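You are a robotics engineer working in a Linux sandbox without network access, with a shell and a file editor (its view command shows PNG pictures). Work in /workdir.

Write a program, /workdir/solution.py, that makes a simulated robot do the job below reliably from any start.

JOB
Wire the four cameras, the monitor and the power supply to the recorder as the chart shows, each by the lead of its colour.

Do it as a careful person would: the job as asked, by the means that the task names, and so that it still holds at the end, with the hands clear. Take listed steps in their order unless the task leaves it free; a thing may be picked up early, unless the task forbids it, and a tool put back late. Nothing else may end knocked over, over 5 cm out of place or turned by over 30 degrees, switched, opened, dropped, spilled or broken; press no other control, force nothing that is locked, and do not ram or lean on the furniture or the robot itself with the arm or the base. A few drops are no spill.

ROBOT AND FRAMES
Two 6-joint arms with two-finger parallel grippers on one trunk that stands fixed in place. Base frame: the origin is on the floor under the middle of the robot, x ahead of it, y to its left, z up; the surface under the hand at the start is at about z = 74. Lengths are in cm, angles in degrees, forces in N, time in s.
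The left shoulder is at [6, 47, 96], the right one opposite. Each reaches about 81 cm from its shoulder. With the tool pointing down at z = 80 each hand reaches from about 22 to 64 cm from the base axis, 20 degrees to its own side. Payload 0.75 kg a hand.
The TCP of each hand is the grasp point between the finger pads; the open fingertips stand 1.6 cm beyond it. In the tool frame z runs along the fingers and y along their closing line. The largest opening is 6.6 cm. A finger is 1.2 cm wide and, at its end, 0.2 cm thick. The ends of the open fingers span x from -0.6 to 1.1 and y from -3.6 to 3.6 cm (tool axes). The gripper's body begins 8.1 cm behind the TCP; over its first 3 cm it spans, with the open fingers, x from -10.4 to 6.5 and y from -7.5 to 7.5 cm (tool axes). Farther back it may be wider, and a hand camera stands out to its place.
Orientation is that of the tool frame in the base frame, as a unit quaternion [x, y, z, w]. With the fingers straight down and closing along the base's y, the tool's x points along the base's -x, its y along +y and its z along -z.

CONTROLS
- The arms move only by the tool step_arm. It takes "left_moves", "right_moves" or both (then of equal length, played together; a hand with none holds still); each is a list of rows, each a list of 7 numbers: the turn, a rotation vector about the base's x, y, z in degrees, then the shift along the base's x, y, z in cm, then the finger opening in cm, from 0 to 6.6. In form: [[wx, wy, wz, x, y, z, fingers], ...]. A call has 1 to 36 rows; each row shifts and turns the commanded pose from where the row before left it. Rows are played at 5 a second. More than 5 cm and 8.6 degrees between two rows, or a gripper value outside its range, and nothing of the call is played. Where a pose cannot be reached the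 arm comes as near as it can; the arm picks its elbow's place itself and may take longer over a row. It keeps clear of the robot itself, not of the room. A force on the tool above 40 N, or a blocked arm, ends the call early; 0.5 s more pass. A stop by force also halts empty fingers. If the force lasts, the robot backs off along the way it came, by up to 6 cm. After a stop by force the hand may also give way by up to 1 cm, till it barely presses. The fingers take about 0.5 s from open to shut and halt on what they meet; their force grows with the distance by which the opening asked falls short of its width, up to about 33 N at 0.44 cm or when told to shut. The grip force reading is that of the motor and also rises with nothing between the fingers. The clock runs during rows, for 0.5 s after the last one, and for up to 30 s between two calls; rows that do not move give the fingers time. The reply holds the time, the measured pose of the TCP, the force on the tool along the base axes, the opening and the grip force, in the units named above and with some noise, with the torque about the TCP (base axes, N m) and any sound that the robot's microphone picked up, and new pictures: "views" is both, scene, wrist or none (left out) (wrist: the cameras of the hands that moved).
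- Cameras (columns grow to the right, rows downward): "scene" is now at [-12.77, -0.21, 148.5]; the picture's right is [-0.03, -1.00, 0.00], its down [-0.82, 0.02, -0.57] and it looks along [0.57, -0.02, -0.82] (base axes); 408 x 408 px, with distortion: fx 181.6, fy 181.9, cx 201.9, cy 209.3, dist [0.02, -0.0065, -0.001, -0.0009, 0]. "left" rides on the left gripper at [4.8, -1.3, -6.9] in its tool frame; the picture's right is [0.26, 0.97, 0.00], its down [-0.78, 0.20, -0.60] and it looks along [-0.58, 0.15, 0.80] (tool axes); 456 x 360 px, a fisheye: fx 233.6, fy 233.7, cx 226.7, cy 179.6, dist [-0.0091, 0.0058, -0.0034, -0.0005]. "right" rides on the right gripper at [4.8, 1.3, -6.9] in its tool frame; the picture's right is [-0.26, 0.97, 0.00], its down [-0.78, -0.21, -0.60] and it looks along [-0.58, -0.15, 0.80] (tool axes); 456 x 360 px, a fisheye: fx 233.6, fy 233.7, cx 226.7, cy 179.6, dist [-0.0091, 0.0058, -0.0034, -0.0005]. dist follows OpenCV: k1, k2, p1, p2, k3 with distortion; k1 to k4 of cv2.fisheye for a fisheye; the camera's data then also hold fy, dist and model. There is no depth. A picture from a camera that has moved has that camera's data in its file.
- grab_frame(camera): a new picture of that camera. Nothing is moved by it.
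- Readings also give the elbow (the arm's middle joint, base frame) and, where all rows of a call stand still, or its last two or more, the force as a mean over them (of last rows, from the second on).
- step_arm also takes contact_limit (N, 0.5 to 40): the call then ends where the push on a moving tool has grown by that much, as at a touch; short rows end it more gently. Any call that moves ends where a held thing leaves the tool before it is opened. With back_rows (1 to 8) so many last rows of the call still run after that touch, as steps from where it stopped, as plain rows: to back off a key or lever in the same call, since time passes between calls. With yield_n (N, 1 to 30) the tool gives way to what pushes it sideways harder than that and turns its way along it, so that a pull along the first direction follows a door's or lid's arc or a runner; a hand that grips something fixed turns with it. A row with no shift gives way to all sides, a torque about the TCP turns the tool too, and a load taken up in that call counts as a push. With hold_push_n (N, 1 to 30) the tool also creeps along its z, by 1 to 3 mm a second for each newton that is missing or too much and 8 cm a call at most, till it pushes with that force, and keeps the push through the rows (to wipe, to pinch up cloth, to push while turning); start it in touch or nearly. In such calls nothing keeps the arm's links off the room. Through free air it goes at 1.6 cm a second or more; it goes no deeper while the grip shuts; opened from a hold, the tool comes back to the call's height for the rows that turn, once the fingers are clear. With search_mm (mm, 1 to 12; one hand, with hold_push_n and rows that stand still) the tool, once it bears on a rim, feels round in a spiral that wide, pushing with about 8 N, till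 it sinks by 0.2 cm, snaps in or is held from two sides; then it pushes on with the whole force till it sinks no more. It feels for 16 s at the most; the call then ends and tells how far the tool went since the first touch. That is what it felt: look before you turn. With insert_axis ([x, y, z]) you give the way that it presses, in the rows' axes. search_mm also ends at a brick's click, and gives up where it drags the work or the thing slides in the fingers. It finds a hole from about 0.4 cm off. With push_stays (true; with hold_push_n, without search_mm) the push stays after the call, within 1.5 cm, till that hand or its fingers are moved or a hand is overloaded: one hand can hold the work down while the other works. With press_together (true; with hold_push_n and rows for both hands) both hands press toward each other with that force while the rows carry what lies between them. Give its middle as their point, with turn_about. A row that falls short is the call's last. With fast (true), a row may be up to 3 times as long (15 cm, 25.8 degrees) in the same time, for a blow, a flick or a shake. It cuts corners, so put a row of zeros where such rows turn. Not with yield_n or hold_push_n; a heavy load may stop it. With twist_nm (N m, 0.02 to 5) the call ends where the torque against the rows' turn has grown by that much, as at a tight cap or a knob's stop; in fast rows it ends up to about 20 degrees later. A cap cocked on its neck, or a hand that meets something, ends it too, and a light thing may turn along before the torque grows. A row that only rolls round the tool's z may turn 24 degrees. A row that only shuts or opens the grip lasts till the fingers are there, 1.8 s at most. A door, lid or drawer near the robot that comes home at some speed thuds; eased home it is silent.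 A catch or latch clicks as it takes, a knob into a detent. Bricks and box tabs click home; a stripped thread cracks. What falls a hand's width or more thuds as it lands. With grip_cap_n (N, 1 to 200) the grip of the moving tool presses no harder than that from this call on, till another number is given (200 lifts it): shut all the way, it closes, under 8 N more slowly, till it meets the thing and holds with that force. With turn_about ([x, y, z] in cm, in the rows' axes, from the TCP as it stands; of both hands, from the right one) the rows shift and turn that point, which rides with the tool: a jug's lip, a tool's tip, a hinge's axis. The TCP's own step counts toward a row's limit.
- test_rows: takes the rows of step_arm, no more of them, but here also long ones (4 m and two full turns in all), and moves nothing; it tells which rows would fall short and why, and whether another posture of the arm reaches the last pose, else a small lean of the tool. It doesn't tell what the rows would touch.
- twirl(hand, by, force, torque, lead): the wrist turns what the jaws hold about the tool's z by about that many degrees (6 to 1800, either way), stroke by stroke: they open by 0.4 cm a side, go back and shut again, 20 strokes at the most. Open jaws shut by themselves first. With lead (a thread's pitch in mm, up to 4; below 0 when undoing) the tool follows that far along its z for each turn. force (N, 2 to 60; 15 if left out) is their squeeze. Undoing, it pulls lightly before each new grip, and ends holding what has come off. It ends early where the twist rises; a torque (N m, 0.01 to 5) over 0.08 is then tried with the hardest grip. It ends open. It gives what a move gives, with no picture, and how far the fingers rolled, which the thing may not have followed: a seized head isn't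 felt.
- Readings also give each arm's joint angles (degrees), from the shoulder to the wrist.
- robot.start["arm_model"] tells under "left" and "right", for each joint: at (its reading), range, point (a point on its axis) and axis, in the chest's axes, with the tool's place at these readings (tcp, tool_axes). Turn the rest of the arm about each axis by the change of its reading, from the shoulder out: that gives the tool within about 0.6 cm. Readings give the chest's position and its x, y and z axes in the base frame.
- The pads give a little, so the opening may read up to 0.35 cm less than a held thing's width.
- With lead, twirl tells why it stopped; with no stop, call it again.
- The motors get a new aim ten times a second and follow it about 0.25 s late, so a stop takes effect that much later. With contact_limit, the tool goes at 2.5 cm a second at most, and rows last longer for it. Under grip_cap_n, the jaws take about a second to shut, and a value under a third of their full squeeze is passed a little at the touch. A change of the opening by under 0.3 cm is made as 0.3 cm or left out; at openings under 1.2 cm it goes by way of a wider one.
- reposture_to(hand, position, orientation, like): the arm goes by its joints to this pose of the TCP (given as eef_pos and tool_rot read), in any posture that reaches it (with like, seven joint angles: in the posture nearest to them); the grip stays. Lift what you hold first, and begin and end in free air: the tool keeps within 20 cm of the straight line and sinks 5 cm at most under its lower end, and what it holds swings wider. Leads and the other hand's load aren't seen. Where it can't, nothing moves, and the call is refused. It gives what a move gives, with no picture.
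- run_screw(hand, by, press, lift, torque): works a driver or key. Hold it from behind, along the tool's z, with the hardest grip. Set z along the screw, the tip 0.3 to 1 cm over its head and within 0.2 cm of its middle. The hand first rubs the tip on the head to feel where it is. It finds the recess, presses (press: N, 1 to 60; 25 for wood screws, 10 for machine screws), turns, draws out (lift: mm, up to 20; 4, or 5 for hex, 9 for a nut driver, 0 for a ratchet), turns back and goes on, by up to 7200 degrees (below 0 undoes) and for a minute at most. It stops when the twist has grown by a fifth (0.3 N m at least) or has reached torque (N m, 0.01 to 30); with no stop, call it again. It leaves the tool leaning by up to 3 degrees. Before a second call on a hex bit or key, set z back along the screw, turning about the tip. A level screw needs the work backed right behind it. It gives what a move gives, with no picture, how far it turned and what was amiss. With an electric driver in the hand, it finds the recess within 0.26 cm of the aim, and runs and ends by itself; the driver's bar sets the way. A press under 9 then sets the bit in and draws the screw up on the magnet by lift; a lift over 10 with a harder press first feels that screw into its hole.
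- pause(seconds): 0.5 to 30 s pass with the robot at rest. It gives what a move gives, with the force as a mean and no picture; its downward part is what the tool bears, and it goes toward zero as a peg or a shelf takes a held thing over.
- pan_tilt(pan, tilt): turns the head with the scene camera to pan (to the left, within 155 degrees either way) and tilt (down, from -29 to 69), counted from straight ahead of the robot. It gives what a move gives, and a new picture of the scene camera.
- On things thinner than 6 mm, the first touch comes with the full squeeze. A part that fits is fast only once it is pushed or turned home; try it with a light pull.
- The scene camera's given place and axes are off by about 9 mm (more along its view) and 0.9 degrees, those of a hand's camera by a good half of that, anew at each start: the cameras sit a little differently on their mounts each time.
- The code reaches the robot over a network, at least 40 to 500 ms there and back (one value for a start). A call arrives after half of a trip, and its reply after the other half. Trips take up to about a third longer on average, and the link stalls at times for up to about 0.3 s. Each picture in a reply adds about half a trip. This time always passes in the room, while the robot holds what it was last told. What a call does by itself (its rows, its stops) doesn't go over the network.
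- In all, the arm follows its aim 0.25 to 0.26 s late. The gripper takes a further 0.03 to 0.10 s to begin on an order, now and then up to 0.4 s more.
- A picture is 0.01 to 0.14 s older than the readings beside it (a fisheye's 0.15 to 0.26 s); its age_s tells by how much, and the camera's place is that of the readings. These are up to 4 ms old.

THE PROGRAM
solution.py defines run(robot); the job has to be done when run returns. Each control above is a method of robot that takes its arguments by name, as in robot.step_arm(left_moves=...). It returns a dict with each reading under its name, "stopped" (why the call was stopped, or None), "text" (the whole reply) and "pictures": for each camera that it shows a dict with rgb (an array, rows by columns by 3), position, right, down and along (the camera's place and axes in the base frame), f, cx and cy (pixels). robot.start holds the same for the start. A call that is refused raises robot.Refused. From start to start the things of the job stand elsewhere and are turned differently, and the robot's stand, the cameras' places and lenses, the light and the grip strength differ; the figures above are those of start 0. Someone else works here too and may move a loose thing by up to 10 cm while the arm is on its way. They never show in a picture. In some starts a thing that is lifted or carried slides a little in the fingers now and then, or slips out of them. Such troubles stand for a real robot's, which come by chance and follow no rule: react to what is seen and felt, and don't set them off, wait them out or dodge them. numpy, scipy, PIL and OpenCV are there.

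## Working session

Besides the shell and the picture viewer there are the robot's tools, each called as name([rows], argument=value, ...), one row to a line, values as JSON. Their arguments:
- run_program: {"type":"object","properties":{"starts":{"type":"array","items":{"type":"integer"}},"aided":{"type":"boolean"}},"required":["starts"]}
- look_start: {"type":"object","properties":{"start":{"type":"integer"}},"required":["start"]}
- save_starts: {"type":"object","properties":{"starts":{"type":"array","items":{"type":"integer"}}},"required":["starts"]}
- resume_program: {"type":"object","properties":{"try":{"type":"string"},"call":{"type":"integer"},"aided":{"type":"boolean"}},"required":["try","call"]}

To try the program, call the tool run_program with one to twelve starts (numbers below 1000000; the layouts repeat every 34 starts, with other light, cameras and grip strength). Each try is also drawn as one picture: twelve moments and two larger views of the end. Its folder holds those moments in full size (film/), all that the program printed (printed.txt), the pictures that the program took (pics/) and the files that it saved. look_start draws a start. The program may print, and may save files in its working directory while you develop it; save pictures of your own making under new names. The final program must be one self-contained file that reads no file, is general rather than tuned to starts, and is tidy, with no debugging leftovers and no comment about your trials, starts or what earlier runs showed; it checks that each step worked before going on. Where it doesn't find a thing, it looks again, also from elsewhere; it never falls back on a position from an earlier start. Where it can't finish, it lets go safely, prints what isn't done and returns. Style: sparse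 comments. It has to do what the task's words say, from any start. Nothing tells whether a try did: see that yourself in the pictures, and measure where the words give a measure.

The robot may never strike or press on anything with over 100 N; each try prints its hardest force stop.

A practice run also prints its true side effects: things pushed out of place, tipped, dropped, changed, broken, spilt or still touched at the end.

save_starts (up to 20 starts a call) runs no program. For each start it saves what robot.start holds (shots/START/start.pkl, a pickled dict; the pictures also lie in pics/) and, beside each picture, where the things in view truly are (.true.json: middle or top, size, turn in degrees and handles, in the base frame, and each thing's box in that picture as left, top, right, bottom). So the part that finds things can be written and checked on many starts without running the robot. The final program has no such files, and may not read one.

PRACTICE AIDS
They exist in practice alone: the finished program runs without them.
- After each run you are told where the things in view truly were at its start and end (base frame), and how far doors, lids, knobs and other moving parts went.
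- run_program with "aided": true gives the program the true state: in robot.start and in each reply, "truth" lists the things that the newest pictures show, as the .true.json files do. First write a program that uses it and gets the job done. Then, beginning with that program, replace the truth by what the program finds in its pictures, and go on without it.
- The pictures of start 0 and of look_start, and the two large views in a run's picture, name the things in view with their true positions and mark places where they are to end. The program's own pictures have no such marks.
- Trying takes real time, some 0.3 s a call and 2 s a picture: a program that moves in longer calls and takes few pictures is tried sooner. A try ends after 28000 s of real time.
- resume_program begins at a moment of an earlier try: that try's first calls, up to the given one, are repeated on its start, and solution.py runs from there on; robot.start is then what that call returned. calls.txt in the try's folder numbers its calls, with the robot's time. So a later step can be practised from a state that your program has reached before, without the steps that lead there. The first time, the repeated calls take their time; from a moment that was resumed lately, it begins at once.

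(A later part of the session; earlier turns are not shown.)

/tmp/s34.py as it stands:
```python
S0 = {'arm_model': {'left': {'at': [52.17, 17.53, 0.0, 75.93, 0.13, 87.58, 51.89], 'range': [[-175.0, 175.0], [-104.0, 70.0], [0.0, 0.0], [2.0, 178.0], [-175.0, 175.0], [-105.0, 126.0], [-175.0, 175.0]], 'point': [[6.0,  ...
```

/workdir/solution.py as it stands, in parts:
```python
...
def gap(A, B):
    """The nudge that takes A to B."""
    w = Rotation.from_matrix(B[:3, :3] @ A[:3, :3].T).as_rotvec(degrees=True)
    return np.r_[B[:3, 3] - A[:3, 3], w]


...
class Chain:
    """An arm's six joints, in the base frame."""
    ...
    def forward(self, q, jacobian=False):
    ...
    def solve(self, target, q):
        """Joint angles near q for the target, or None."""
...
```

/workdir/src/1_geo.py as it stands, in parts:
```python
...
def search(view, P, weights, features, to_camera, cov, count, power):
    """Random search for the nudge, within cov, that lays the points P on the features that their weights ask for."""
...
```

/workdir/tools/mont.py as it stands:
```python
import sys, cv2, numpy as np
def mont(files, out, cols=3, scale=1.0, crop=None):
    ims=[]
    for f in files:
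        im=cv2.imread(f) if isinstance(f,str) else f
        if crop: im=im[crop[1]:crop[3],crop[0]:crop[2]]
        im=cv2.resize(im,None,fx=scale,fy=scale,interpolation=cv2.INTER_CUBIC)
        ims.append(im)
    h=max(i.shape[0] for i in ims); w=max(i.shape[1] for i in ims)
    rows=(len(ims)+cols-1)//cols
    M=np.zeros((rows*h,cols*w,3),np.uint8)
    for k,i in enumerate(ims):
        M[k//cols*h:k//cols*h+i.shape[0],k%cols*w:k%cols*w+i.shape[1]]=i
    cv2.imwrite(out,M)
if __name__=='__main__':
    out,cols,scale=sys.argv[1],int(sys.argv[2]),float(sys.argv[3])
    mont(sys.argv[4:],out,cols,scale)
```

```bash
cd /workdir && cat src/5_arm.py tools/dbg.py tools/lib.py; cat /tmp/x1.py
```

```text
# ---------------------------------------------------------------- arms

class Trouble(Exception):
    """A step did not work; the caller may look again and retry."""


def hand_pose(p, yaw=0., pitch=0., roll=0.):
    """Tool pose with the camera behind, fingers swung forward from straight down by pitch."""
    return facing(p, yaw, 0, roll) @ facing(rise=pitch) @ DOWN


def blend(A, B, laps):
    """The way from A to B as a function of 0..1, and its length in rows; laps adds whole turns about the vertical."""
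    yaws = [angles(T @ DOWN)[0] for T in (A, B)]
    tilts = [gap(np.eye(4), facing(yaw=-yaw) @ T @ DOWN)[3:] for yaw, T in zip(yaws, (A, B))]
    swing, lean, shift = wrap(yaws[1] - yaws[0]) + 360 * laps, tilts[1] - tilts[0], B[:3, 3] - A[:3, 3]
    way = lambda s: facing(A[:3, 3] + s * shift, yaws[0] + s * swing) @ pose(R=turn(tilts[0] + s * lean)) @ DOWN
    return way, norm(shift), abs(swing) + norm(lean)


class Arm:
    def __init__(self, rig, name):
        self.rig, self.name, self.side = rig, name, 1 if name == 'left' else -1
        self.bias, self.mount = np.zeros(6), None
        self.update(rig.robot.start)
        self.grip = min(self.width, 6.6)

    def update(self, reply):
        get = lambda key: reply[self.name + '_' + key]
        self.read = pose(get('eef_pos'), Rotation.from_quat(get('tool_rot')).as_matrix())
        self.q = np.array(get('joint angles'), float)[self.chain.used]
        self.width, self.force = get('grip_width'), np.array(get('wrist_force'))

    @property
    def chain(self):
        return self.rig.calibration.chains[self.name]

    @property
    def tool(self):
        return nudged(self.rig.calibration.tool(self.name, self.q, self.read), self.bias)

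    def slack(self, q):
        """Degrees left to the nearest joint limit."""
        return min((q - self.chain.range[:, 0]).min(), (self.chain.range[:, 1] - q).min())

    def route(self, targets, stride=3., start=None):
        """Joint readings, a row apart, along straight lines through the targets; None if the arm can't follow."""
        A, q = start or (self.tool, self.q)
        route = []
        for B in targets:
            for laps in (0, -1, 1):
                way, length, swing = blend(A, B, laps)
                count, leg = int(max(1, np.ceil(length / stride), np.ceil(swing / 7.5))), [q]
                for s in np.arange(1, count + 1) / count:
                    step = self.rig.calibration.joints(self.name, nudged(way(s), -self.bias), leg[-1])
                    if step is None or self.slack(step) < min(3, self.slack(q) - .5):
                        break
                    parts = int(np.ceil(abs(step - leg[-1]).max() / 12 + 1e-6))
                    leg += list(np.linspace(leg[-1], step, parts + 1)[1:])
                else:
                    break
            else:
                return None
            route += leg[1:]
            A, q = B, leg[-1]
        return route

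    def rows(self, route, grip):
        poses, rows = [self.read] + [self.chain.forward(q) for q in route], []
        for A, B in zip(poses, poses[1:]):
            step = gap(A, B)
            parts = int(max(1, np.ceil(norm(step[:3]) / 4.8), np.ceil(norm(step[3:]) / 8.4)))
            rows += [[*(step[3:] / parts), *(step[:3] / parts), grip]] * parts
        return rows

    def play(self, rows, **options):
        for i in range(0, len(rows), 36):
            moves = {self.name + '_moves': [[float(v) for v in row] for row in rows[i:i + 36]]}
            reply = self.rig.note(self.rig.robot.step_arm(views='none', **moves, **options))
            if reply['stopped']:
                break
        self.grip = rows[-1][6]
        return reply

    def move(self, *targets, grip=None, stride=3., rest=1, **options):
        """One pass through the targets. Gives the reply."""
        grip = self.grip if grip is None else grip
        if norm(gap(self.tool, targets[-1])[:3]) > 6:
            self.bias = np.zeros(6)
        route = self.route(targets, stride)
        if route is None:
            raise Trouble('the %s hand cannot reach' % self.name)
        return self.play(self.rows(route, grip) + [[0] * 6 + [grip]] * rest, **options)

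    def go(self, *targets, within=.8, tries=3, **options):
        """Moves through the targets and trims the end pose."""
        for _ in range(tries):
            self.move(*targets, **options)
            targets, miss = targets[-1:], gap(self.tool, targets[-1])
            if norm(miss[:3]) < within and norm(miss[3:]) < 1 + 4 * within:
                return
        if norm(miss[:3]) > within + 1:
            raise Trouble('the %s hand was held up' % self.name)

    def set_grip(self, grip, **options):
        return self.play([[0] * 6 + [grip]] * 2, **options)

    def picture(self):
        view = View(self.rig.robot.grab_frame(camera=self.name)['pictures'][self.name])
        self.read = view.stated @ inv(self.stated_mount)
        return view

    def look(self, view=None):
        """A placed picture from this hand. It also refreshes the calibration."""
        view, calibration = view or self.picture(), self.rig.calibration
        mask_fingers(view, self.mount, self.width)
        tool, view.edges = calibration.fit(view, self.name, self.q, self.read, self.mount, self.rig.edges)
        self.bias = gap(calibration.tool(self.name, self.q, self.read), tool)
        view.T = tool @ self.mount
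        table = table_colour(view)
        self.table = self.table if table is None else table
        view.tints = tints(view, self.table)
        return view


class Rig:
    def __init__(self, robot):
        self.robot, self.edges = robot, BENCH
        self.calibration = Calibration(robot.start, self.locate_bench())
        self.arms = [Arm(self, name) for name in HANDS]

    def note(self, reply):
        for arm in self.arms:
            arm.update(reply)
        return reply

    def locate_bench(self):
        bench = find_bench(View(self.robot.start['pictures']['scene']))
        for pan, tilt in ((0, 48), (12, 42), (-12, 42)):
            if bench is None:
                bench = find_bench(View(self.robot.pan_tilt(pan=pan, tilt=tilt)['pictures']['scene']))
        if bench is None:
            raise Trouble('the chart is not in sight')
        return bench

    def calibrate(self, arm):
        """Finds the camera's seat on the hand and the arm's errors."""
        first = View(self.robot.start['pictures'][arm.name])
        reading = pose(self.robot.start[arm.name + '_eef_pos'], Rotation.from_quat(self.robot.start[arm.name + '_tool_rot']).as_matrix())
        arm.stated_mount, arm.table = inv(reading) @ first.stated, np.array([170., 160, 150])
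        seen, good = [(first, arm.width)], 0
        for x, y, z, pitch, grip in ((-17, 17, 17, 12, 6.6), (-11, 12, 9, 25, 4), (-14, 20, 13, 18, 6.6), (-19, 14, 20, 5, 5)):
            arm.go(hand_pose((x, y * arm.side, z), 0, pitch), grip=grip, within=2, rest=2)
            view = arm.picture()
            seen.append((view, arm.width))
            arm.mount = find_mount(seen, arm.stated_mount)
            if arm.mount is not None:
                clear = view.clear.copy()
                good += arm.look(view).edges > 100
                view.clear = clear
            if good >= 2:
                return
        raise Trouble('the %s camera does not make out the bench' % arm.name)

    def park(self, arm, grip=None):
        """Lifts the hand and takes it out to its own side."""
        spot = inv(self.calibration.parts(arm.name)[0]) @ hand_pose((27, 40 * arm.side, 98))
        arm.go(shifted(arm.tool, (0, 0, max(0, 12 - arm.tool[2, 3]))), spot, within=3, grip=grip)


import pickle
np.set_printoptions(precision=2, suppress=True, linewidth=190)
LOG = []; CALLS = []; LOUD = True
class Spy:
    def __init__(s, robot): s.r = robot; s.start = robot.start; s.Refused = robot.Refused; s.n = 0; s.last = robot.start; s.truth = robot.start.get('truth'); CALLS.append(('start', {}, {k: v for k, v in robot.start.items() if k != 'pictures'}))
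    def __getattr__(s, name):
        def call(**kw):
            rep = getattr(s.r, name)(**kw); s.n += 1; s.last = rep
            CALLS.append((name, kw, {k: v for k, v in rep.items() if k != 'pictures'}))
            if rep.get('stopped') and LOUD: print('  stop', s.n, rep['stopped'][:150])
            if rep.get('truth'): s.truth = rep['truth']
            return rep
        return call
def keep(tag, view, **more):
    d = {k: v for k, v in view.__dict__.items() if k != 'tints'}; d['rgb'] = d['rgb'].astype(np.uint8); d['clear'] = d['clear'].astype(np.uint8)
    LOG.append((tag, d, more))
def dump():
    pickle.dump(LOG, open('log.pkl', 'wb')); pickle.dump(CALLS, open('calls.pkl', 'wb'))
def f6(T): return np.r_[T[:3, 3], angles(T)]
import glob, pickle, sys, time
sys.path.insert(0,'/workdir/tools')
for _f in sorted(glob.glob('/workdir/src/[1-8]_*.py')): exec(compile(open(_f).read(),_f,'exec'))
from mont import mont
np.set_printoptions(precision=2,suppress=True,linewidth=190)
def rd(r,h):
    return np.delete(np.array(r[h+'_joint angles'],float),2), pose(r[h+'_eef_pos'],Rotation.from_quat(r[h+'_tool_rot']).as_matrix())
def draw(v,P,ok=None,s=2,im=None,col=(0,255,0),gamma=1,mask=False):
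    if im is None:
        a=255*(v.rgb/255)**gamma
        if mask: a=a+(1-v.clear[...,None])*np.array([0,0,60])
        im=cv2.resize(np.clip(a,0,255).astype(np.uint8)[...,::-1],None,fx=s,fy=s,interpolation=cv2.INTER_CUBIC)
    for i,u in enumerate((v.project(P)+.5)*s-.5 if len(P) else []):
        if abs(u).max()<5000: cv2.circle(im,(int(round(u[0])),int(round(u[1]))),1 if s>1.5 else 0,col if ok is None or ok[i] else (0,0,255),-1)
    return im
def replay(path,calib=None):
    """calibrated views of a log: list of (k,hand,view,toolpose,width,n)"""
    L=pickle.load(open(path,'rb')); s=L[0][1]
    if 'arm_model' not in s: s=calib; L=[('',s)]+L
    C=Calibration(s,find_bench(View(s['pictures']['scene']))); last=dict(s); raw=[]
    for k,(tag,r) in enumerate(L):
        last.update({a:b for a,b in r.items() if a!='pictures'})
        for h in HANDS:
            if h in r.get('pictures',{}): raw.append((k,h,r['pictures'][h],*rd(last,h),last[h+'_grip_width']))
    mounts={}
    for h in HANDS:
        R=[x for x in raw if x[1]==h]; mounts[h]=find_mount([(View(x[2]),x[5]) for x in R if x[5]>3][:5],inv(R[0][4])@View(R[0][2]).stated)
    out=[]
    for rep in (0,1):
        out=[]
        for k,h,pic,q,T,w in raw:
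            v=View(pic); mask_fingers(v,mounts[h],w); P,n=C.fit(v,h,q,T,mounts[h]); v.T=P@mounts[h]; out.append((k,h,v,P,w,n))
    return C,mounts,out
def mk(d): v=View.__new__(View); v.__dict__.update(d); v.rgb=v.rgb.astype(np.float32); v.clear=v.clear.astype(np.float32); return v
def truth(st):
    import json
    return {(t['name'],tuple(t['centre'])):t for c in ('scene','left','right') for t in json.load(open(f'/workdir/shots/{st}/pics/000_{c}.true.json'))['things'] if 'plug' in t['name']}.values()
def crop(v,T,sh,s=4,half=170,ok=None,E=None,gamma=.7):
    if E is None: E=sh.edges(mapped(inv(T),v.T[:3,3]))
    im=np.pad(draw(v,mapped(T,E[:,:3]),ok,s=s,gamma=gamma),((half,half),(half,half),(0,0)))
    x,y=np.clip(v.project(T[:3,3]),0,(455,359))*s; x,y=int(x),int(y); return im[y:y+2*half,x:x+2*half]
def grasp_offset(pitch):
    s, c = np.sin(np.radians(pitch)), np.cos(np.radians(pitch))
    return hand_pose((.4 * c - 1.53 * s, 0, .88 * s + 1.53 * c - .4), 0, pitch)
def tru(robot, colour, near, rig):
    B = rig.calibration.parts('left')[0]
    c = [t for t in (robot.truth or []) if colour in t['name'] and 'plug' in t['name']]
    if not c: return ''
    t = min(c, key=lambda t: norm(mapped(inv(B), t['centre']) - near[:3, 3]))
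    return '%s %s %s' % (t['centre'], t['yaw'] + 90, t['tilt'])
def pick(robot, rig, arm, colour, side, pitch):
    arm.go(hand_pose((-17, 18 * side, 17), 0, -10), grip=6.6, rest=2); v = arm.look()
    c = boot_candidates(plan_view([v], colour)[0], colour, 3); pass
    G = max([T for s, T in c if s > .6], key=lambda T: T[1, 3] * side); O = grasp_offset(pitch); w = SHAPES[KINDS[colour]].boot[1] + 1.6
    for h, sd in ((5, (.5, .5, .3, 8, 4, 8)), (1.6, (.3, .3, .2, 5, 4, 4))):
        arm.go(shifted(G @ O, (0, 0, h)), grip=w, rest=2, within=.3); v = arm.look(); S = Sighting(v, colour, G, sd); keep('hover', v, T=S.T, colour=colour)
        print('hover', f6(S.T), round(S.match, 2), round(S.filled, 2), round(S.spilt, 2), v.edges, tru(robot, colour, G, rig)); G = facing(S.T[:3, 3], angles(S.T)[0]); G[2, 3] = .6
    r = arm.move(G @ O, stride=.5, contact_limit=10); print('down', gap(arm.tool, G @ O), r['stopped'])
    arm.go(G @ O, within=.1, tries=2); print('down', gap(arm.tool, G @ O), arm.force)
    arm.set_grip(0); v = arm.look(); S = Sighting(v, colour, G, (.2, .3, .15, 4, 3, 4)); keep('shut', v, T=S.T, colour=colour)
    H = inv(arm.tool) @ S.T; print('shut', arm.width, f6(S.T), 'inhand', f6(O @ H), round(S.match, 2), np.sqrt(np.diag(S.cov)), tru(robot, colour, G, rig))
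    return H, O
def present(robot, rig, arm, colour, port, H, O, off=(0, 0)):
    sh = SHAPES[KINDS[colour]]; at = lambda d: pose((-sh.reach - d, PORTS[port][1] + off[0], PORT_Z + off[1]))
    arm.move(shifted(arm.tool, (0, 0, 5)), at(6) @ inv(H), at(3.5) @ inv(H), stride=2)
    if arm.width < .5: raise Trouble('lost')
    for d in (2.2, 1.2, .4):
        arm.move(at(d) @ inv(H), stride=.5, rest=2); v = arm.look(); S = Sighting(v, colour, arm.tool @ H, (.15, .1, .15, 2, 3, 2)); keep('port', v, T=S.T, colour=colour)
        H = inv(arm.tool) @ S.T; print('port', d, v.edges, arm.bias, 'tip', mapped(S.T, (sh.reach, 0, 0)) - (0, PORTS[port][1], PORT_Z), angles(S.T), 'inhand', f6(O @ H), round(S.match, 2), tru(robot, colour, S.T, rig))
    arm.move(at(0) @ inv(H), stride=.5)
    for i in range(10):
        r = arm.play([[0, 0, 0, .3, 0, 0, 0], [0] * 7, [0] * 7]); T = arm.tool @ H
        print(i, mapped(T, (sh.reach, 0, 0)) - (0, PORTS[port][1], PORT_Z), angles(T), r.get(arm.name + '_mean force'), r['stopped'], [l for l in r['text'].split('\n') if 'sound' in l.lower() or 'click' in l.lower()])
        if r['stopped'] or abs(arm.force[0]) > 36: break
    v = arm.look(); S = Sighting(v, colour, arm.tool @ H, (.3, .1, .15, 2, 3, 2)); keep('in', v, T=S.T, colour=colour); print('in', f6(S.T), tru(robot, colour, S.T, rig))
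    for i in range(3):
        r = arm.play([[0, 0, 0, -.25, 0, 0, 0], [0] * 7, [0] * 7]); print('back', mapped(arm.tool @ H, (sh.reach, 0, 0))[0].round(2), r.get(arm.name + '_mean force'))
    arm.set_grip(sh.boot[1] + 1.1); arm.go(shifted(arm.tool, (-1, 0, 4))); v = arm.look(); S = Sighting(v, colour, at(-sh.tip[0]), (.5, .1, .1, 2, 2, 2)); keep('after', v, T=S.T, colour=colour); print('after', f6(S.T), tru(robot, colour, S.T, rig))
def run(robot):
    robot = Spy(robot)
    try:
        rig = Rig(robot); L, R = rig.arms
        rig.park(L); rig.calibrate(R); print(rig.calibration.state, robot.n)
        for _ in range(2):
            try:
                H, O = pick(robot, rig, R, 'green', -1, 30); print('calls', robot.n)
                present(robot, rig, R, 'green', 'CH 1', H, O); break
            except Trouble as e: print(e)
    finally:
        dump()
```

```bash
cd /workdir && cat /tmp/x3.py; cat /tmp/s34.py; ls runs; cat runs/012*/printed.txt | head -60; cat runs/011*/printed.txt | head -60; cat runs/010*/printed.txt | head -60
```

```text
K = np.array([2.8, 2.8, 3.2, .7, .8, .7])
def show(tag, r):
    t = [l for l in r['text'].split('\n') if not any(l.startswith(k) for k in ('left_', 'right_', 'chest', 'head', 't:', 'truth', 'right joints', 'stops so'))]
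    tr = [(x['centre'], x['yaw'], x['tilt']) for x in r.get('truth') or [] if 'green' in x['name'] and 'plug' in x['name'] and x['centre'][0] > 40]
    print(tag, r['t'], r['right_eef_pos'], r.get('right_mean force', r['right_wrist_force']), r['right_torque'], tr, ' | '.join(t)[:110])
    return r
def wr(r): return np.r_[r.get('right_mean force', r['right_wrist_force']), r['right_torque']]
def run(robot):
    Z = [0.] * 7; ch = Chain(S0, 'right'); W0 = wr(robot.start); print(W0)
    r = show('search', robot.step_arm(right_moves=[Z] * 3, hold_push_n=3, search_mm=4, insert_axis=[1, 0, 0], views='wrist'))
    for P in (6, 12, 16, 20, 23, 23, 0, -8, -14):
        q = np.delete(r['right_joint angles'], 2); T, J = ch.forward(q, True)
        e = (wr(r) - W0 * (1 if P >= 0 else -1)) - np.array([-P, 0, 0, 0, P * .011, 0])
        tau = J[:3].T @ e[:3] * 180 / np.pi / 100 + J[3:].T @ e[3:]
        g = gap(T, ch.forward(q + .8 * tau / K)); print('   cmd', g)
        r = show('push %d' % P, robot.step_arm(right_moves=[[*map(float, g[3:] / 4), *map(float, g[:3] / 4), 0]] * 4 + [Z] * 3, views='wrist' if P in (23, -14) else 'none'))
S0 = {'arm_model': {'left': {'at': [52.17, 17.53, 0.0, 75.93, 0.13, 87.58, 51.89], 'range': [[-175.0, 175.0], [-104.0, 70.0], [0.0, 0.0], [2.0, 178.0], [-175.0, 175.0], [-105.0, 126.0], [-175.0, 175.0]], 'point': [[6.0, 47.0, -4.8], [6.0, 47.0, 0.0], [6.0, 47.0, 0.0], [15.02, 35.38, 26.81], [27.27, 19.61, 25.61], [33.39, 11.73, 25.01], [33.26, 11.86, 14.53]], 'axis': [[0.0, 0.0, -1.0], [0.7898, 0.6134, 0.0], [0.0, 0.0, 0.0], [0.7898, 0.6134, 0.0], [-0.6123, 0.7884, 0.0603], [0.7897, 0.6135, -0.0023], [0.0129, -0.0129, 0.9998]], 'slides': [False, False, False, False, False, False, False], 'tcp': [33.14, 11.99, 5.04], 'tool_axes': [[-0.9999, 0.0039, 0.0121],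 [0.004, 0.9999, 0.0128], [-0.0121, 0.0129, -0.9998]]}, 'right': {'at': [37.74, 10.79, 0.0, 85.05, -0.06, 85.02, 37.56], 'range': [[-175.0, 175.0], [-104.0, 70.0], [0.0, 0.0], [2.0, 178.0], [-175.0, 175.0], [-105.0, 126.0], [-175.0, 175.0]], 'point': [[6.0, -47.0, -4.81], [6.0, -47.0, 0.0], [6.0, -47.0, 0.0], [15.07, -39.98, 28.35], [30.8, -27.8, 26.32], [38.67, -21.72, 25.3], [38.55, -21.82, 14.83]], 'axis': [[0.0, 0.0, 1.0], [-0.612, 0.7908, 0.0], [0.0, 0.0, 0.0], [-0.612, 0.7908, 0.0], [0.7867, 0.6089, -0.1017], [-0.6121, 0.7908, -0.001], [-0.0113, -0.01, -0.9999]], 'slides': [False, False, False, False, False, False, False], 'tcp': [38.45, -21.92, 5.33], 'tool_axes': [[-0.9999, -0.0024, 0.0105], [-0.0025, 0.9999, -0.01], [-0.0105, -0.01, -0.9999]]}}, 'chest position': [0.01, -0.0, 96.0], 'chest axes': [[1.0, -0.0004, 0.0], [0.0004, 1.0, 0.0], [0.0, 0.0, 1.0]]}
002_start1
004_start0
005_start0
006_start0
006_start31
006_start4
006_start7
007_start0
008_start34
009_start34
010_start34
011_start34
011_start7
012_start34
[-10.6  -15.4    2.8    0.14  -0.13   0.13]
search 53.0 [48.55, -2.46, 78.7] [-11.17, -10.88, 4.63] [0.23, -0.14, 0.18] [([48.1, -1.1, 77.7], -90.0, 94)] the right tool went since the first touch: [0.56, -0.06, -0.02] | stopped in row 3 (right hand): it sank and b
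   cmd [ 0.73  0.7   1.29  1.8  -1.83  0.8 ]
push 6 55.6 [48.56, -2.41, 78.66] [-3.51, 0.98, 1.77] [-0.34, 0.32, -0.38] [([48.1, -1.1, 77.7], -90.0, 94)] 
   cmd [ 1.79  1.35  2.26  4.   -3.86  1.55]
push 12 57.8 [48.86, -2.38, 78.75] [-31.68, -29.4, 1.94] [-0.02, -0.01, -0.01] [([48.4, -1.0, 77.7], -93.0, 92)] stopped in row 6 (right hand): the force on the tool passed its limit at 42 N (the readings are from after the
   cmd [-0.01 -2.54 -1.62 -4.21  2.16 -2.58]
push 16 60.1 [48.83, -2.61, 78.81] [21.79, 27.64, -4.03] [0.27, -0.05, 0.33] [([48.4, -1.2, 77.7], -88.0, 92)] 
   cmd [  4.48   4.21   6.59  11.17 -11.3    6.51]
push 20 62.1 [49.87, -2.55, 78.83] [-28.32, -25.85, -3.17] [-0.01, -0.17, 0.02] [([48.7, -1.1, 77.8], -90.0, 90)] heard: snap | stopped in row 6 (right hand): the force on the tool passed its limit at 62 N (the readings are 
   cmd [ 1.03 -2.97 -1.8  -3.87  1.13 -2.51]
push 23 64.5 [49.88, -2.56, 78.87] [-2.59, 1.64, 6.34] [0.37, -0.16, 0.25] [([48.7, -1.2, 77.8], -89.0, 90)] 
   cmd [ 3.8   1.47  5.21  5.86 -7.78  2.59]
push 23 67.0 [49.9, -2.28, 78.71] [-28.2, -13.1, 5.26] [-0.19, 0.77, -0.58] [([48.7, -1.1, 77.8], -90.0, 91)] 
   cmd [-2.94  1.26 -1.11  0.21  3.36 -0.06]
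push 0 69.6 [49.88, -2.48, 78.78] [-8.55, -1.66, -1.38] [-0.4, 0.05, -0.31] [([48.7, -1.1, 77.8], -90.0, 90)] 
   cmd [-3.   -1.7  -3.06 -5.35  5.52 -2.33]
push -8 71.5 [49.83, -2.61, 78.86] [-2.3, -6.2, -2.5] [-0.27, 0.12, -0.25] [([48.7, -1.2, 77.8], -89.0, 90)] stopped in row 5 (right hand): the force on the tool passed its limit at 41 N (the readings are from after the
   cmd [-2.85 -2.65 -3.59 -6.57  6.19 -3.32]
push -14 73.2 [49.68, -2.62, 78.88] [3.4, 2.9, -3.2] [-0.3, 0.24, -0.19] [([48.6, -1.2, 77.8], -87.0, 90)] stopped in row 5 (right hand): the force on the tool passed its limit at 58 N (the readings are from after the
{'left': array([ 20.88,   2.34, 125.6 ,  -8.53,  38.37,  26.91]), 'right': array([ 57.2 ,  42.99,  63.63, -29.13,  59.52,  69.07])}
{'left': array([ 58.68,  37.94,  77.1 , -44.76,  51.19,  83.4 ]), 'right': array([ 36.98,  15.4 , 109.67, -24.82,  37.17,  54.49])}
{'left': array([ 20.88,   2.32, 125.54,  -8.52,  38.43,  26.91]), 'right': array([ 57.19,  42.96,  63.64, -29.13,  59.54,  69.06])}
{'left': array([ 58.67,  37.94,  77.04, -44.74,  51.24,  83.35]), 'right': array([ 36.97,  15.38, 109.64, -24.8 ,  37.21,  54.45])}
search 51.2 [48.56, -2.4, 78.72] [-14.54, -13.37, 7.02] [([48.1, -1.1, 77.7], -91.0, 93)] the right tool went since the first touch: [0.31, 0.02, 0.05] | stopped in row 3 (right hand): the force on th
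push 52.9 [48.55, -2.38, 78.73] [-12.97, -17.46, 1.57] [([48.1, -1.1, 77.7], -91.0, 93)] 
push 54.5 [48.54, -2.32, 78.76] [-18.47, -21.76, 4.64] [([48.1, -1.1, 77.7], -91.0, 93)] 
push 56.0 [48.54, -2.29, 78.76] [-21.88, -25.43, 6.53] [([48.1, -1.1, 77.7], -91.0, 92)] 
push 57.5 [48.52, -2.31, 78.8] [-26.8, -29.82, 9.39] [([48.1, -1.0, 77.7], -92.0, 92)] stopped in row 3 (right hand): the force on the tool passed its limit at 40 N (the readings are from after the
shove 59.0 [48.61, -2.21, 78.74] [8.9, 14.0, 1.6] [([48.2, -1.0, 77.7], -94.0, 93)] stopped in row 3 (right hand): the force on the tool passed its limit at 40 N (the readings are from after the
shove 60.7 [48.6, -2.14, 78.76] [5.3, 12.7, 3.7] [([48.2, -0.9, 77.7], -95.0, 93)] stopped in row 3 (right hand): the force on the tool passed its limit at 45 N (the readings are from after the
back 62.5 [48.59, -2.19, 78.75] [12.14, 17.26, 0.51] [([48.2, -0.9, 77.7], -95.0, 93)] 
back 64.0 [48.62, -2.22, 78.75] [14.99, 19.29, -1.2] [([48.2, -1.0, 77.7], -94.0, 93)] 
back 65.6 [48.61, -2.27, 78.74] [16.31, 18.22, -3.89] [([48.2, -1.0, 77.7], -94.0, 94)] 
back 67.1 [48.6, -2.3, 78.74] [20.03, 22.74, -3.26] [([48.2, -1.0, 77.7], -94.0, 94)] 
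```

View /workdir/start0/pics/000_scene.png

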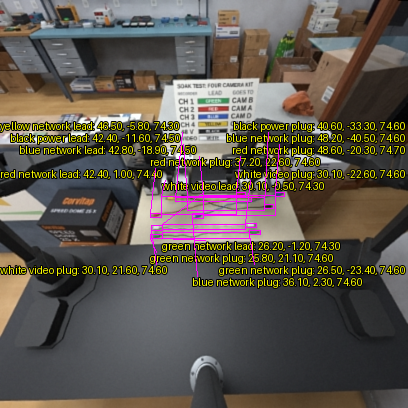

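```bash
cd /workdir && cat > /tmp/x4.py <<'EOF'
K = np.array([2.8, 2.8, 3.2, .7, .8, .7])
def show(tag, r):
    t = [l for l in r['text'].split('\n') if not any(l.startswith(k) for k in ('left_', 'right_', 'chest', 'head', 't:', 'truth', 'right joints', 'stops so'))]
    tr = [(x['centre'], x['yaw'], x['tilt']) for x in r.get('truth') or [] if 'green' in x['name'] and 'plug' in x['name'] and x['centre'][0] > 40]
    print(tag, r['t'], r['right_eef_pos'], r.get('right_mean force', r['right_wrist_force']), r['right_torque'], tr, ' | '.join(t)[:400])
    return r
def wr(r): return np.r_[r.get('right_mean force', r['right_wrist_force']), r['right_torque']]
def ff(ch, r, P, adv, n):
    q = np.delete(r['right_joint angles'], 2); T, J = ch.forward(q, True)
    w = np.array([P, 0, 0, 0, -P * .011, 0])
    tau = J[:3].T @ w[:3] * 180 / np.pi / 100 + J[3:].T @ w[3:]
    dq = tau / K + np.linalg.solve(J, [adv, 0, 0, 0, 0, 0])
    g = gap(T, ch.forward(q + dq)); print('   cmd', g, dq)
    return [[*map(float, g[3:] / n), *map(float, g[:3] / n), 0]] * n
def run(robot):
    Z = [0.] * 7; ch = Chain(S0, 'right'); W0 = wr(robot.start); print(W0)
    r = show('search', robot.step_arm(right_moves=[Z] * 3, hold_push_n=3, search_mm=4, insert_axis=[1, 0, 0], views='wrist'))
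    n = 0
    for i in range(8):
        r = show('push %d' % i, robot.step_arm(right_moves=ff(ch, r, 4, .1, 2) + [Z] * 3, views='wrist')); n += 1
        if 'snap' in r['text'] or r['stopped']: break
    if not r['stopped']:
        r = show('unload', robot.step_arm(right_moves=ff(ch, r, -4 * n - 4, -.1 * n + .5, 5) + [Z] * 3, views='wrist'))
    else:
        r = show('still', robot.step_arm(right_moves=[Z] * 3, views='wrist'))
    r = show('open', robot.step_arm(right_moves=[[0.] * 6 + [2.4]] * 3, views='wrist'))
EOF
cat src/[1-5]*.py tools/dbg.py /tmp/x4.py /tmp/s34.py > solution.py
```

```text
(no output)
```

resume_program(try="008_start34", call=26, aided=true)

```text
start 34: the program ran to its end; ended at 65 s after 7 calls; force stops 1, the hardest at 40 N; side effects: none; picture: runs/013_start34/film.png
truly, at the start (base frame, cm): green network lead middle [26.2, -1.2, 74.3]; green network plug middle [25.9, 21.1, 74.6], turned 1.0 degrees; green network plug middle [26.5, -23.4, 74.6], turned -179.0 degrees; white video lead middle [30.1, -0.5, 74.3]; white video plug middle [30.1, 21.5, 74.6], turned 0.0 degrees; white video plug middle [30.1, -22.6, 74.6], turned 180.0 degrees; red network lead middle [42.4, 1.0, 74.4]; red network plug middle [37.2, 22.6, 74.6], turned 12.0 degrees; red network plug middle [48.6, -20.4, 74.7], turned -161.0 degrees; blue network lead middle [42.8, -18.9, 74.5]; blue network plug middle [36.1, 2.2, 74.6], turned 19.0 degrees; blue network plug middle [48.2, -40.5, 74.6], turned -169.0 degrees; black power lead middle [42.4, -11.6, 74.5]; black power plug middle [48.6, 9.4, 74.7], turned -23.0 degrees; black power plug middle [40.6, -33.3, 74.6], turned -179.0 degrees; yellow network lead middle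 [46.5, -5.8, 74.3]
truly, at the end (base frame, cm): green network lead middle [30.2, 7.8, 75.1]; green network plug middle [24.2, 26.3, 74.6], turned -9.0 degrees; green network plug middle [48.1, -1.1, 77.7], turned -90.0 degrees; white video lead middle [30.1, -0.5, 74.3]; white video plug middle [30.1, 21.5, 74.6], turned 0.0 degrees; white video plug middle [30.1, -22.6, 74.6], turned 180.0 degrees; red network lead middle [42.4, 1.0, 74.4]; red network plug middle [37.2, 22.6, 74.6], turned 12.0 degrees; red network plug middle [48.6, -20.4, 74.7], turned -161.0 degrees; blue network lead middle [42.8, -18.9, 74.5]; blue network plug middle [36.1, 2.2, 74.6], turned 19.0 degrees; black power lead middle [42.4, -11.6, 74.5]; black power plug middle [48.6, 9.4, 74.7], turned -23.0 degrees; yellow network lead middle [46.5, -5.8, 74.3]; yellow network plug middle [47.4, 16.4, 74.6], turned -2.0 degrees; yellow network plug middle [46.7, -28.0, 74.6], turned -177.0 degrees
[-10.6  -15.4    2.8    0.14  -0.13   0.13]
search 53.0 [48.55, -2.46, 78.7] [-11.17, -10.88, 4.63] [0.23, -0.14, 0.18] [([48.1, -1.1, 77.7], -90.0, 94)] the right tool went since the first touch: [0.56, -0.06, -0.02] | stopped in row 3 (right hand): it sank and bears again, or is held from two sides; the commanded pose is now the measured one
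   cmd [ 0.92 -0.33  0.42  0.13 -0.96 -0.17] [-0.72 -0.   -0.51 -0.77 -0.26 -0.17]
push 0 55.2 [48.55, -2.42, 78.68] [-3.77, -1.24, 0.39] [-0.09, 0.29, -0.2] [([48.1, -1.1, 77.7], -90.0, 93)] 
   cmd [ 0.92 -0.33  0.42  0.13 -0.97 -0.17] [-0.72 -0.   -0.52 -0.77 -0.26 -0.17]
push 1 57.3 [48.54, -2.38, 78.7] [-7.8, -2.06, 0.83] [-0.06, 0.38, -0.24] [([48.1, -1.1, 77.7], -90.0, 94)] 
   cmd [ 0.92 -0.33  0.42  0.13 -0.96 -0.17] [-0.72 -0.   -0.52 -0.77 -0.26 -0.17]
push 2 59.5 [48.59, -2.33, 78.67] [-27.06, -26.0, 1.45] [0.32, 0.16, 0.0] [([48.1, -1.1, 77.7], -90.0, 94)] 
   cmd [ 0.92 -0.33  0.42  0.13 -0.97 -0.18] [-0.72 -0.   -0.52 -0.77 -0.26 -0.17]
push 3 61.2 [48.6, -2.42, 78.72] [-7.1, -11.0, 2.7] [0.22, -0.14, 0.16] [([48.1, -1.1, 77.7], -90.0, 94)] stopped in row 3 (right hand): the force on the tool passed its limit at 40 N (the readings are from after the stop); the commanded pose is now the measured one
still 62.9 [48.59, -2.42, 78.72] [-8.52, -12.15, 1.64] [0.21, -0.07, 0.08] [([48.1, -1.1, 77.7], -90.0, 93)] 
open 64.7 [48.57, -2.29, 78.72] [-1.04, -1.14, 0.61] [-0.24, 0.02, -0.08] [([48.1, -1.1, 77.7], -90.0, 93)]
```

```bash
cd /workdir && python3 - <<'EOF'
s=open('/tmp/x4.py').read()
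s=s[:s.index('def ff')]+'''
FR = np.array([.25, 2, 1.2, .12, .28, .08])
def pulse(ch, r, P, adv, n):
    q = np.delete(r['right_joint angles'], 2); T, J = ch.forward(q, True)
    w = np.array([P, 0, 0, 0, -P * .011, 0])
    tau = J[:3].T @ w[:3] * 180 / np.pi / 100 + J[3:].T @ w[3:]
    v = np.linalg.solve(J, [1, 0, 0, 0, 0, 0])
    dq = (tau + FR * np.clip(v * 2, -1, 1)) / K + adv * v
    g = gap(T, ch.forward(q + dq)); print('   cmd', g, dq, v)
    b = gap(ch.forward(q + dq), ch.forward(q + adv * v))
    return [[*map(float, g[3:] / n), *map(float, g[:3] / n), 0]] * n + [[0.] * 7] * 2 + [[*map(float, b[3:] / n), *map(float, b[:3] / n), 0]] * n
def run(robot):
    Z = [0.] * 7; ch = Chain(S0, 'right'); W0 = wr(robot.start); print(W0)
    r = show('search', robot.step_arm(right_moves=[Z] * 3, hold_push_n=3, search_mm=4, insert_axis=[1, 0, 0], views='wrist'))
    for P in (12, 16, 20, 25, 30, 35):
        r = show('pulse %d' % P, robot.step_arm(right_moves=pulse(ch, r, P, .3, 2) + [Z] * 2, views='wrist'))
        if 'snap' in r['text']: break
    r = show('open', robot.step_arm(right_moves=[[0.] * 6 + [2.4]] * 3, views='wrist'))
'''
open('/tmp/x5.py','w').write(s)
EOF
cat src/[1-5]*.py tools/dbg.py /tmp/x5.py /tmp/s34.py > solution.py
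```

```text
(no output)
```

resume_program(try="008_start34", call=26, aided=true)

```text
start 34: the program ran to its end; ended at 65 s after 7 calls; force stops 4, the hardest at 40 N; side effects: none; picture: runs/014_start34/film.png
truly, at the start (base frame, cm): green network lead middle [26.2, -1.2, 74.3]; green network plug middle [25.9, 21.1, 74.6], turned 1.0 degrees; green network plug middle [26.5, -23.4, 74.6], turned -179.0 degrees; white video lead middle [30.1, -0.5, 74.3]; white video plug middle [30.1, 21.5, 74.6], turned 0.0 degrees; white video plug middle [30.1, -22.6, 74.6], turned 180.0 degrees; red network lead middle [42.4, 1.0, 74.4]; red network plug middle [37.2, 22.6, 74.6], turned 12.0 degrees; red network plug middle [48.6, -20.4, 74.7], turned -161.0 degrees; blue network lead middle [42.8, -18.9, 74.5]; blue network plug middle [36.1, 2.2, 74.6], turned 19.0 degrees; blue network plug middle [48.2, -40.5, 74.6], turned -169.0 degrees; black power lead middle [42.4, -11.6, 74.5]; black power plug middle [48.6, 9.4, 74.7], turned -23.0 degrees; black power plug middle [40.6, -33.3, 74.6], turned -179.0 degrees; yellow network lead middle [46.5, -5.8, 74.3]
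truly, at the end (base frame, cm): green network lead middle [30.7, 7.8, 75.2]; green network plug middle [24.1, 26.3, 74.6], turned -7.0 degrees; green network plug middle [48.7, -1.1, 77.8], turned -91.0 degrees; white video lead middle [30.1, -0.5, 74.3]; white video plug middle [30.1, 21.5, 74.6], turned 0.0 degrees; white video plug middle [30.1, -22.6, 74.6], turned 180.0 degrees; red network lead middle [42.4, 1.0, 74.4]; red network plug middle [37.2, 22.6, 74.6], turned 12.0 degrees; red network plug middle [48.6, -20.4, 74.7], turned -161.0 degrees; blue network lead middle [42.8, -18.9, 74.5]; blue network plug middle [36.1, 2.2, 74.6], turned 19.0 degrees; black power lead middle [42.4, -11.6, 74.5]; black power plug middle [48.6, 9.4, 74.7], turned -23.0 degrees; yellow network lead middle [46.5, -5.8, 74.3]; yellow network plug middle [47.4, 16.4, 74.6], turned -2.0 degrees; yellow network plug middle [46.7, -28.0, 74.6], turned -177.0 degrees
[-10.6  -15.4    2.8    0.14  -0.13   0.13]
search 53.0 [48.55, -2.46, 78.7] [-11.17, -10.88, 4.63] [0.23, -0.14, 0.18] [([48.1, -1.1, 77.7], -90.0, 94)] the right tool went since the first touch: [0.56, -0.06, -0.02] | stopped in row 3 (right hand): it sank and bears again, or is held from two sides; the commanded pose is now the measured one
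   cmd [ 2.7  -1.22  0.68 -0.18 -2.43 -0.75] [-2.25  0.7  -1.92 -2.13 -0.43 -0.61] [-0.83  1.49 -3.    0.61  0.9  -1.7 ]
pulse 12 55.8 [48.56, -2.43, 78.69] [-7.99, -9.17, 3.37] [0.2, -0.14, 0.09] [([48.1, -1.1, 77.7], -90.0, 94)] 
   cmd [ 3.5  -1.59  1.11 -0.1  -3.4  -0.92] [-2.88  0.55 -2.14 -2.97 -0.78 -0.61] [-0.83  1.5  -3.04  0.6   0.91 -1.71]
pulse 16 57.6 [48.57, -2.43, 78.7] [-8.7, -12.2, 2.3] [0.16, -0.12, 0.14] [([48.1, -1.1, 77.7], -90.0, 94)] stopped in row 4 (right hand): the force on the tool passed its limit at 40 N (the readings are from after the stop); the commanded pose is now the measured one
   cmd [ 4.3  -1.98  1.55 -0.04 -4.38 -1.11] [-3.52  0.41 -2.35 -3.81 -1.14 -0.6 ] [-0.83  1.52 -3.06  0.59  0.92 -1.71]
pulse 20 59.4 [48.57, -2.42, 78.7] [-8.6, -12.5, 2.2] [0.24, -0.14, 0.12] [([48.1, -1.1, 77.6], -90.0, 94)] stopped in row 4 (right hand): the force on the tool passed its limit at 40 N (the readings are from after the stop); the commanded pose is now the measured one
   cmd [ 5.27 -2.48  2.11 -0.   -5.58 -1.33] [-4.32  0.22 -2.61 -4.87 -1.56 -0.6 ] [-0.83  1.52 -3.07  0.59  0.91 -1.72]
pulse 25 61.1 [48.59, -2.39, 78.69] [-8.4, -10.5, 4.8] [0.22, -0.19, 0.11] [([48.1, -1.1, 77.6], -91.0, 94)] stopped in row 3 (right hand): the force on the tool passed its limit at 40 N (the readings are from after the stop); the commanded pose is now the measured one
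   cmd [ 6.24 -3.02  2.67 -0.02 -6.77 -1.58] [-5.12  0.05 -2.86 -5.94 -1.97 -0.59] [-0.83  1.54 -3.11  0.57  0.91 -1.73]
pulse 30 63.1 [49.21, -2.39, 78.84] [-12.1, -17.8, 1.5] [0.16, -0.1, 0.14] [([48.7, -1.1, 77.8], -91.0, 91)] heard: snap | stopped in row 4 (right hand): the force on the tool passed its limit at 40 N (the readings are from after the stop); the commanded pose is now the measured one
open 65.0 [49.18, -2.31, 78.86] [-7.34, -9.9, 1.76] [-0.2, -0.04, -0.13] [([48.7, -1.1, 77.8], -91.0, 91)]
```

```bash
cd /workdir
cat tools/mont.py tools/show.py tools/plot.py; python3 - <<'EOF'
exec(open('/workdir/tools/lib.py').read())
ims=[cv2.imread(f'shots/{s}/pics/000_{h}.png')[::-1,::-1] for s in (0,7) for h in ('left','right')]
ims=[cv2.resize(i,None,fx=1.6,fy=1.6,interpolation=cv2.INTER_CUBIC) for i in ims]
cv2.imwrite('v/a.png',np.vstack([np.hstack(ims[:2]),np.hstack(ims[2:])]))
EOF
```

```text
import sys, cv2, numpy as np
def mont(files, out, cols=3, scale=1.0, crop=None):
    ims=[]
    for f in files:
        im=cv2.imread(f) if isinstance(f,str) else f
        if crop: im=im[crop[1]:crop[3],crop[0]:crop[2]]
        im=cv2.resize(im,None,fx=scale,fy=scale,interpolation=cv2.INTER_CUBIC)
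        ims.append(im)
    h=max(i.shape[0] for i in ims); w=max(i.shape[1] for i in ims)
    rows=(len(ims)+cols-1)//cols
    M=np.zeros((rows*h,cols*w,3),np.uint8)
    for k,i in enumerate(ims):
        M[k//cols*h:k//cols*h+i.shape[0],k%cols*w:k%cols*w+i.shape[1]]=i
    cv2.imwrite(out,M)
if __name__=='__main__':
    out,cols,scale=sys.argv[1],int(sys.argv[2]),float(sys.argv[3])
    mont(sys.argv[4:],out,cols,scale)
exec(open('/workdir/tools/lib.py').read())
L=pickle.load(open(sys.argv[1]+'/log.pkl','rb')); idx=eval(sys.argv[2]) if len(sys.argv)>2 else range(len(L)); ims=[]
for i in idx:
    tag,d,m=L[i]; v=mk(d)
    if 'T' in m: im=crop(v,m['T'],SHAPES[KINDS[m['colour']]],3,150).copy()
    else: im=cv2.resize(draw(v,[],s=1),(300,237))
    cv2.putText(im,f'{i} {tag}',(3,14),0,.5,(0,255,255)); ims.append(im)
mont(ims,'v/a.png',5)
import cv2, numpy as np
def scat(series,title='',size=(250,200),lim=None):
    im=np.full((size[1],size[0],3),255,np.uint8); X=np.concatenate([s[0] for s in series]); Y=np.concatenate([s[1] for s in series])
    x0,x1,y0,y1=lim or (X.min(),X.max(),Y.min(),Y.max()); f=lambda x,y:(int(10+(x-x0)/(x1-x0+1e-9)*(size[0]-20)),int(size[1]-12-(y-y0)/(y1-y0+1e-9)*(size[1]-30)))
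    cv2.line(im,f(0,y0),f(0,y1),(200,200,200)); cv2.line(im,f(x0,0),f(x1,0),(200,200,200))
    for s,c in zip(series,[(255,0,0),(0,0,255),(0,160,0),(0,0,0),(200,0,200),(0,160,200)]*3):
        for x,y in zip(*s[:2]): cv2.circle(im,f(x,y),2,c,-1)
    cv2.putText(im,'%s x%.1f..%.1f y%.2f..%.2f'%(title,x0,x1,y0,y1),(2,12),0,.38,(0,0,0)); return im
```

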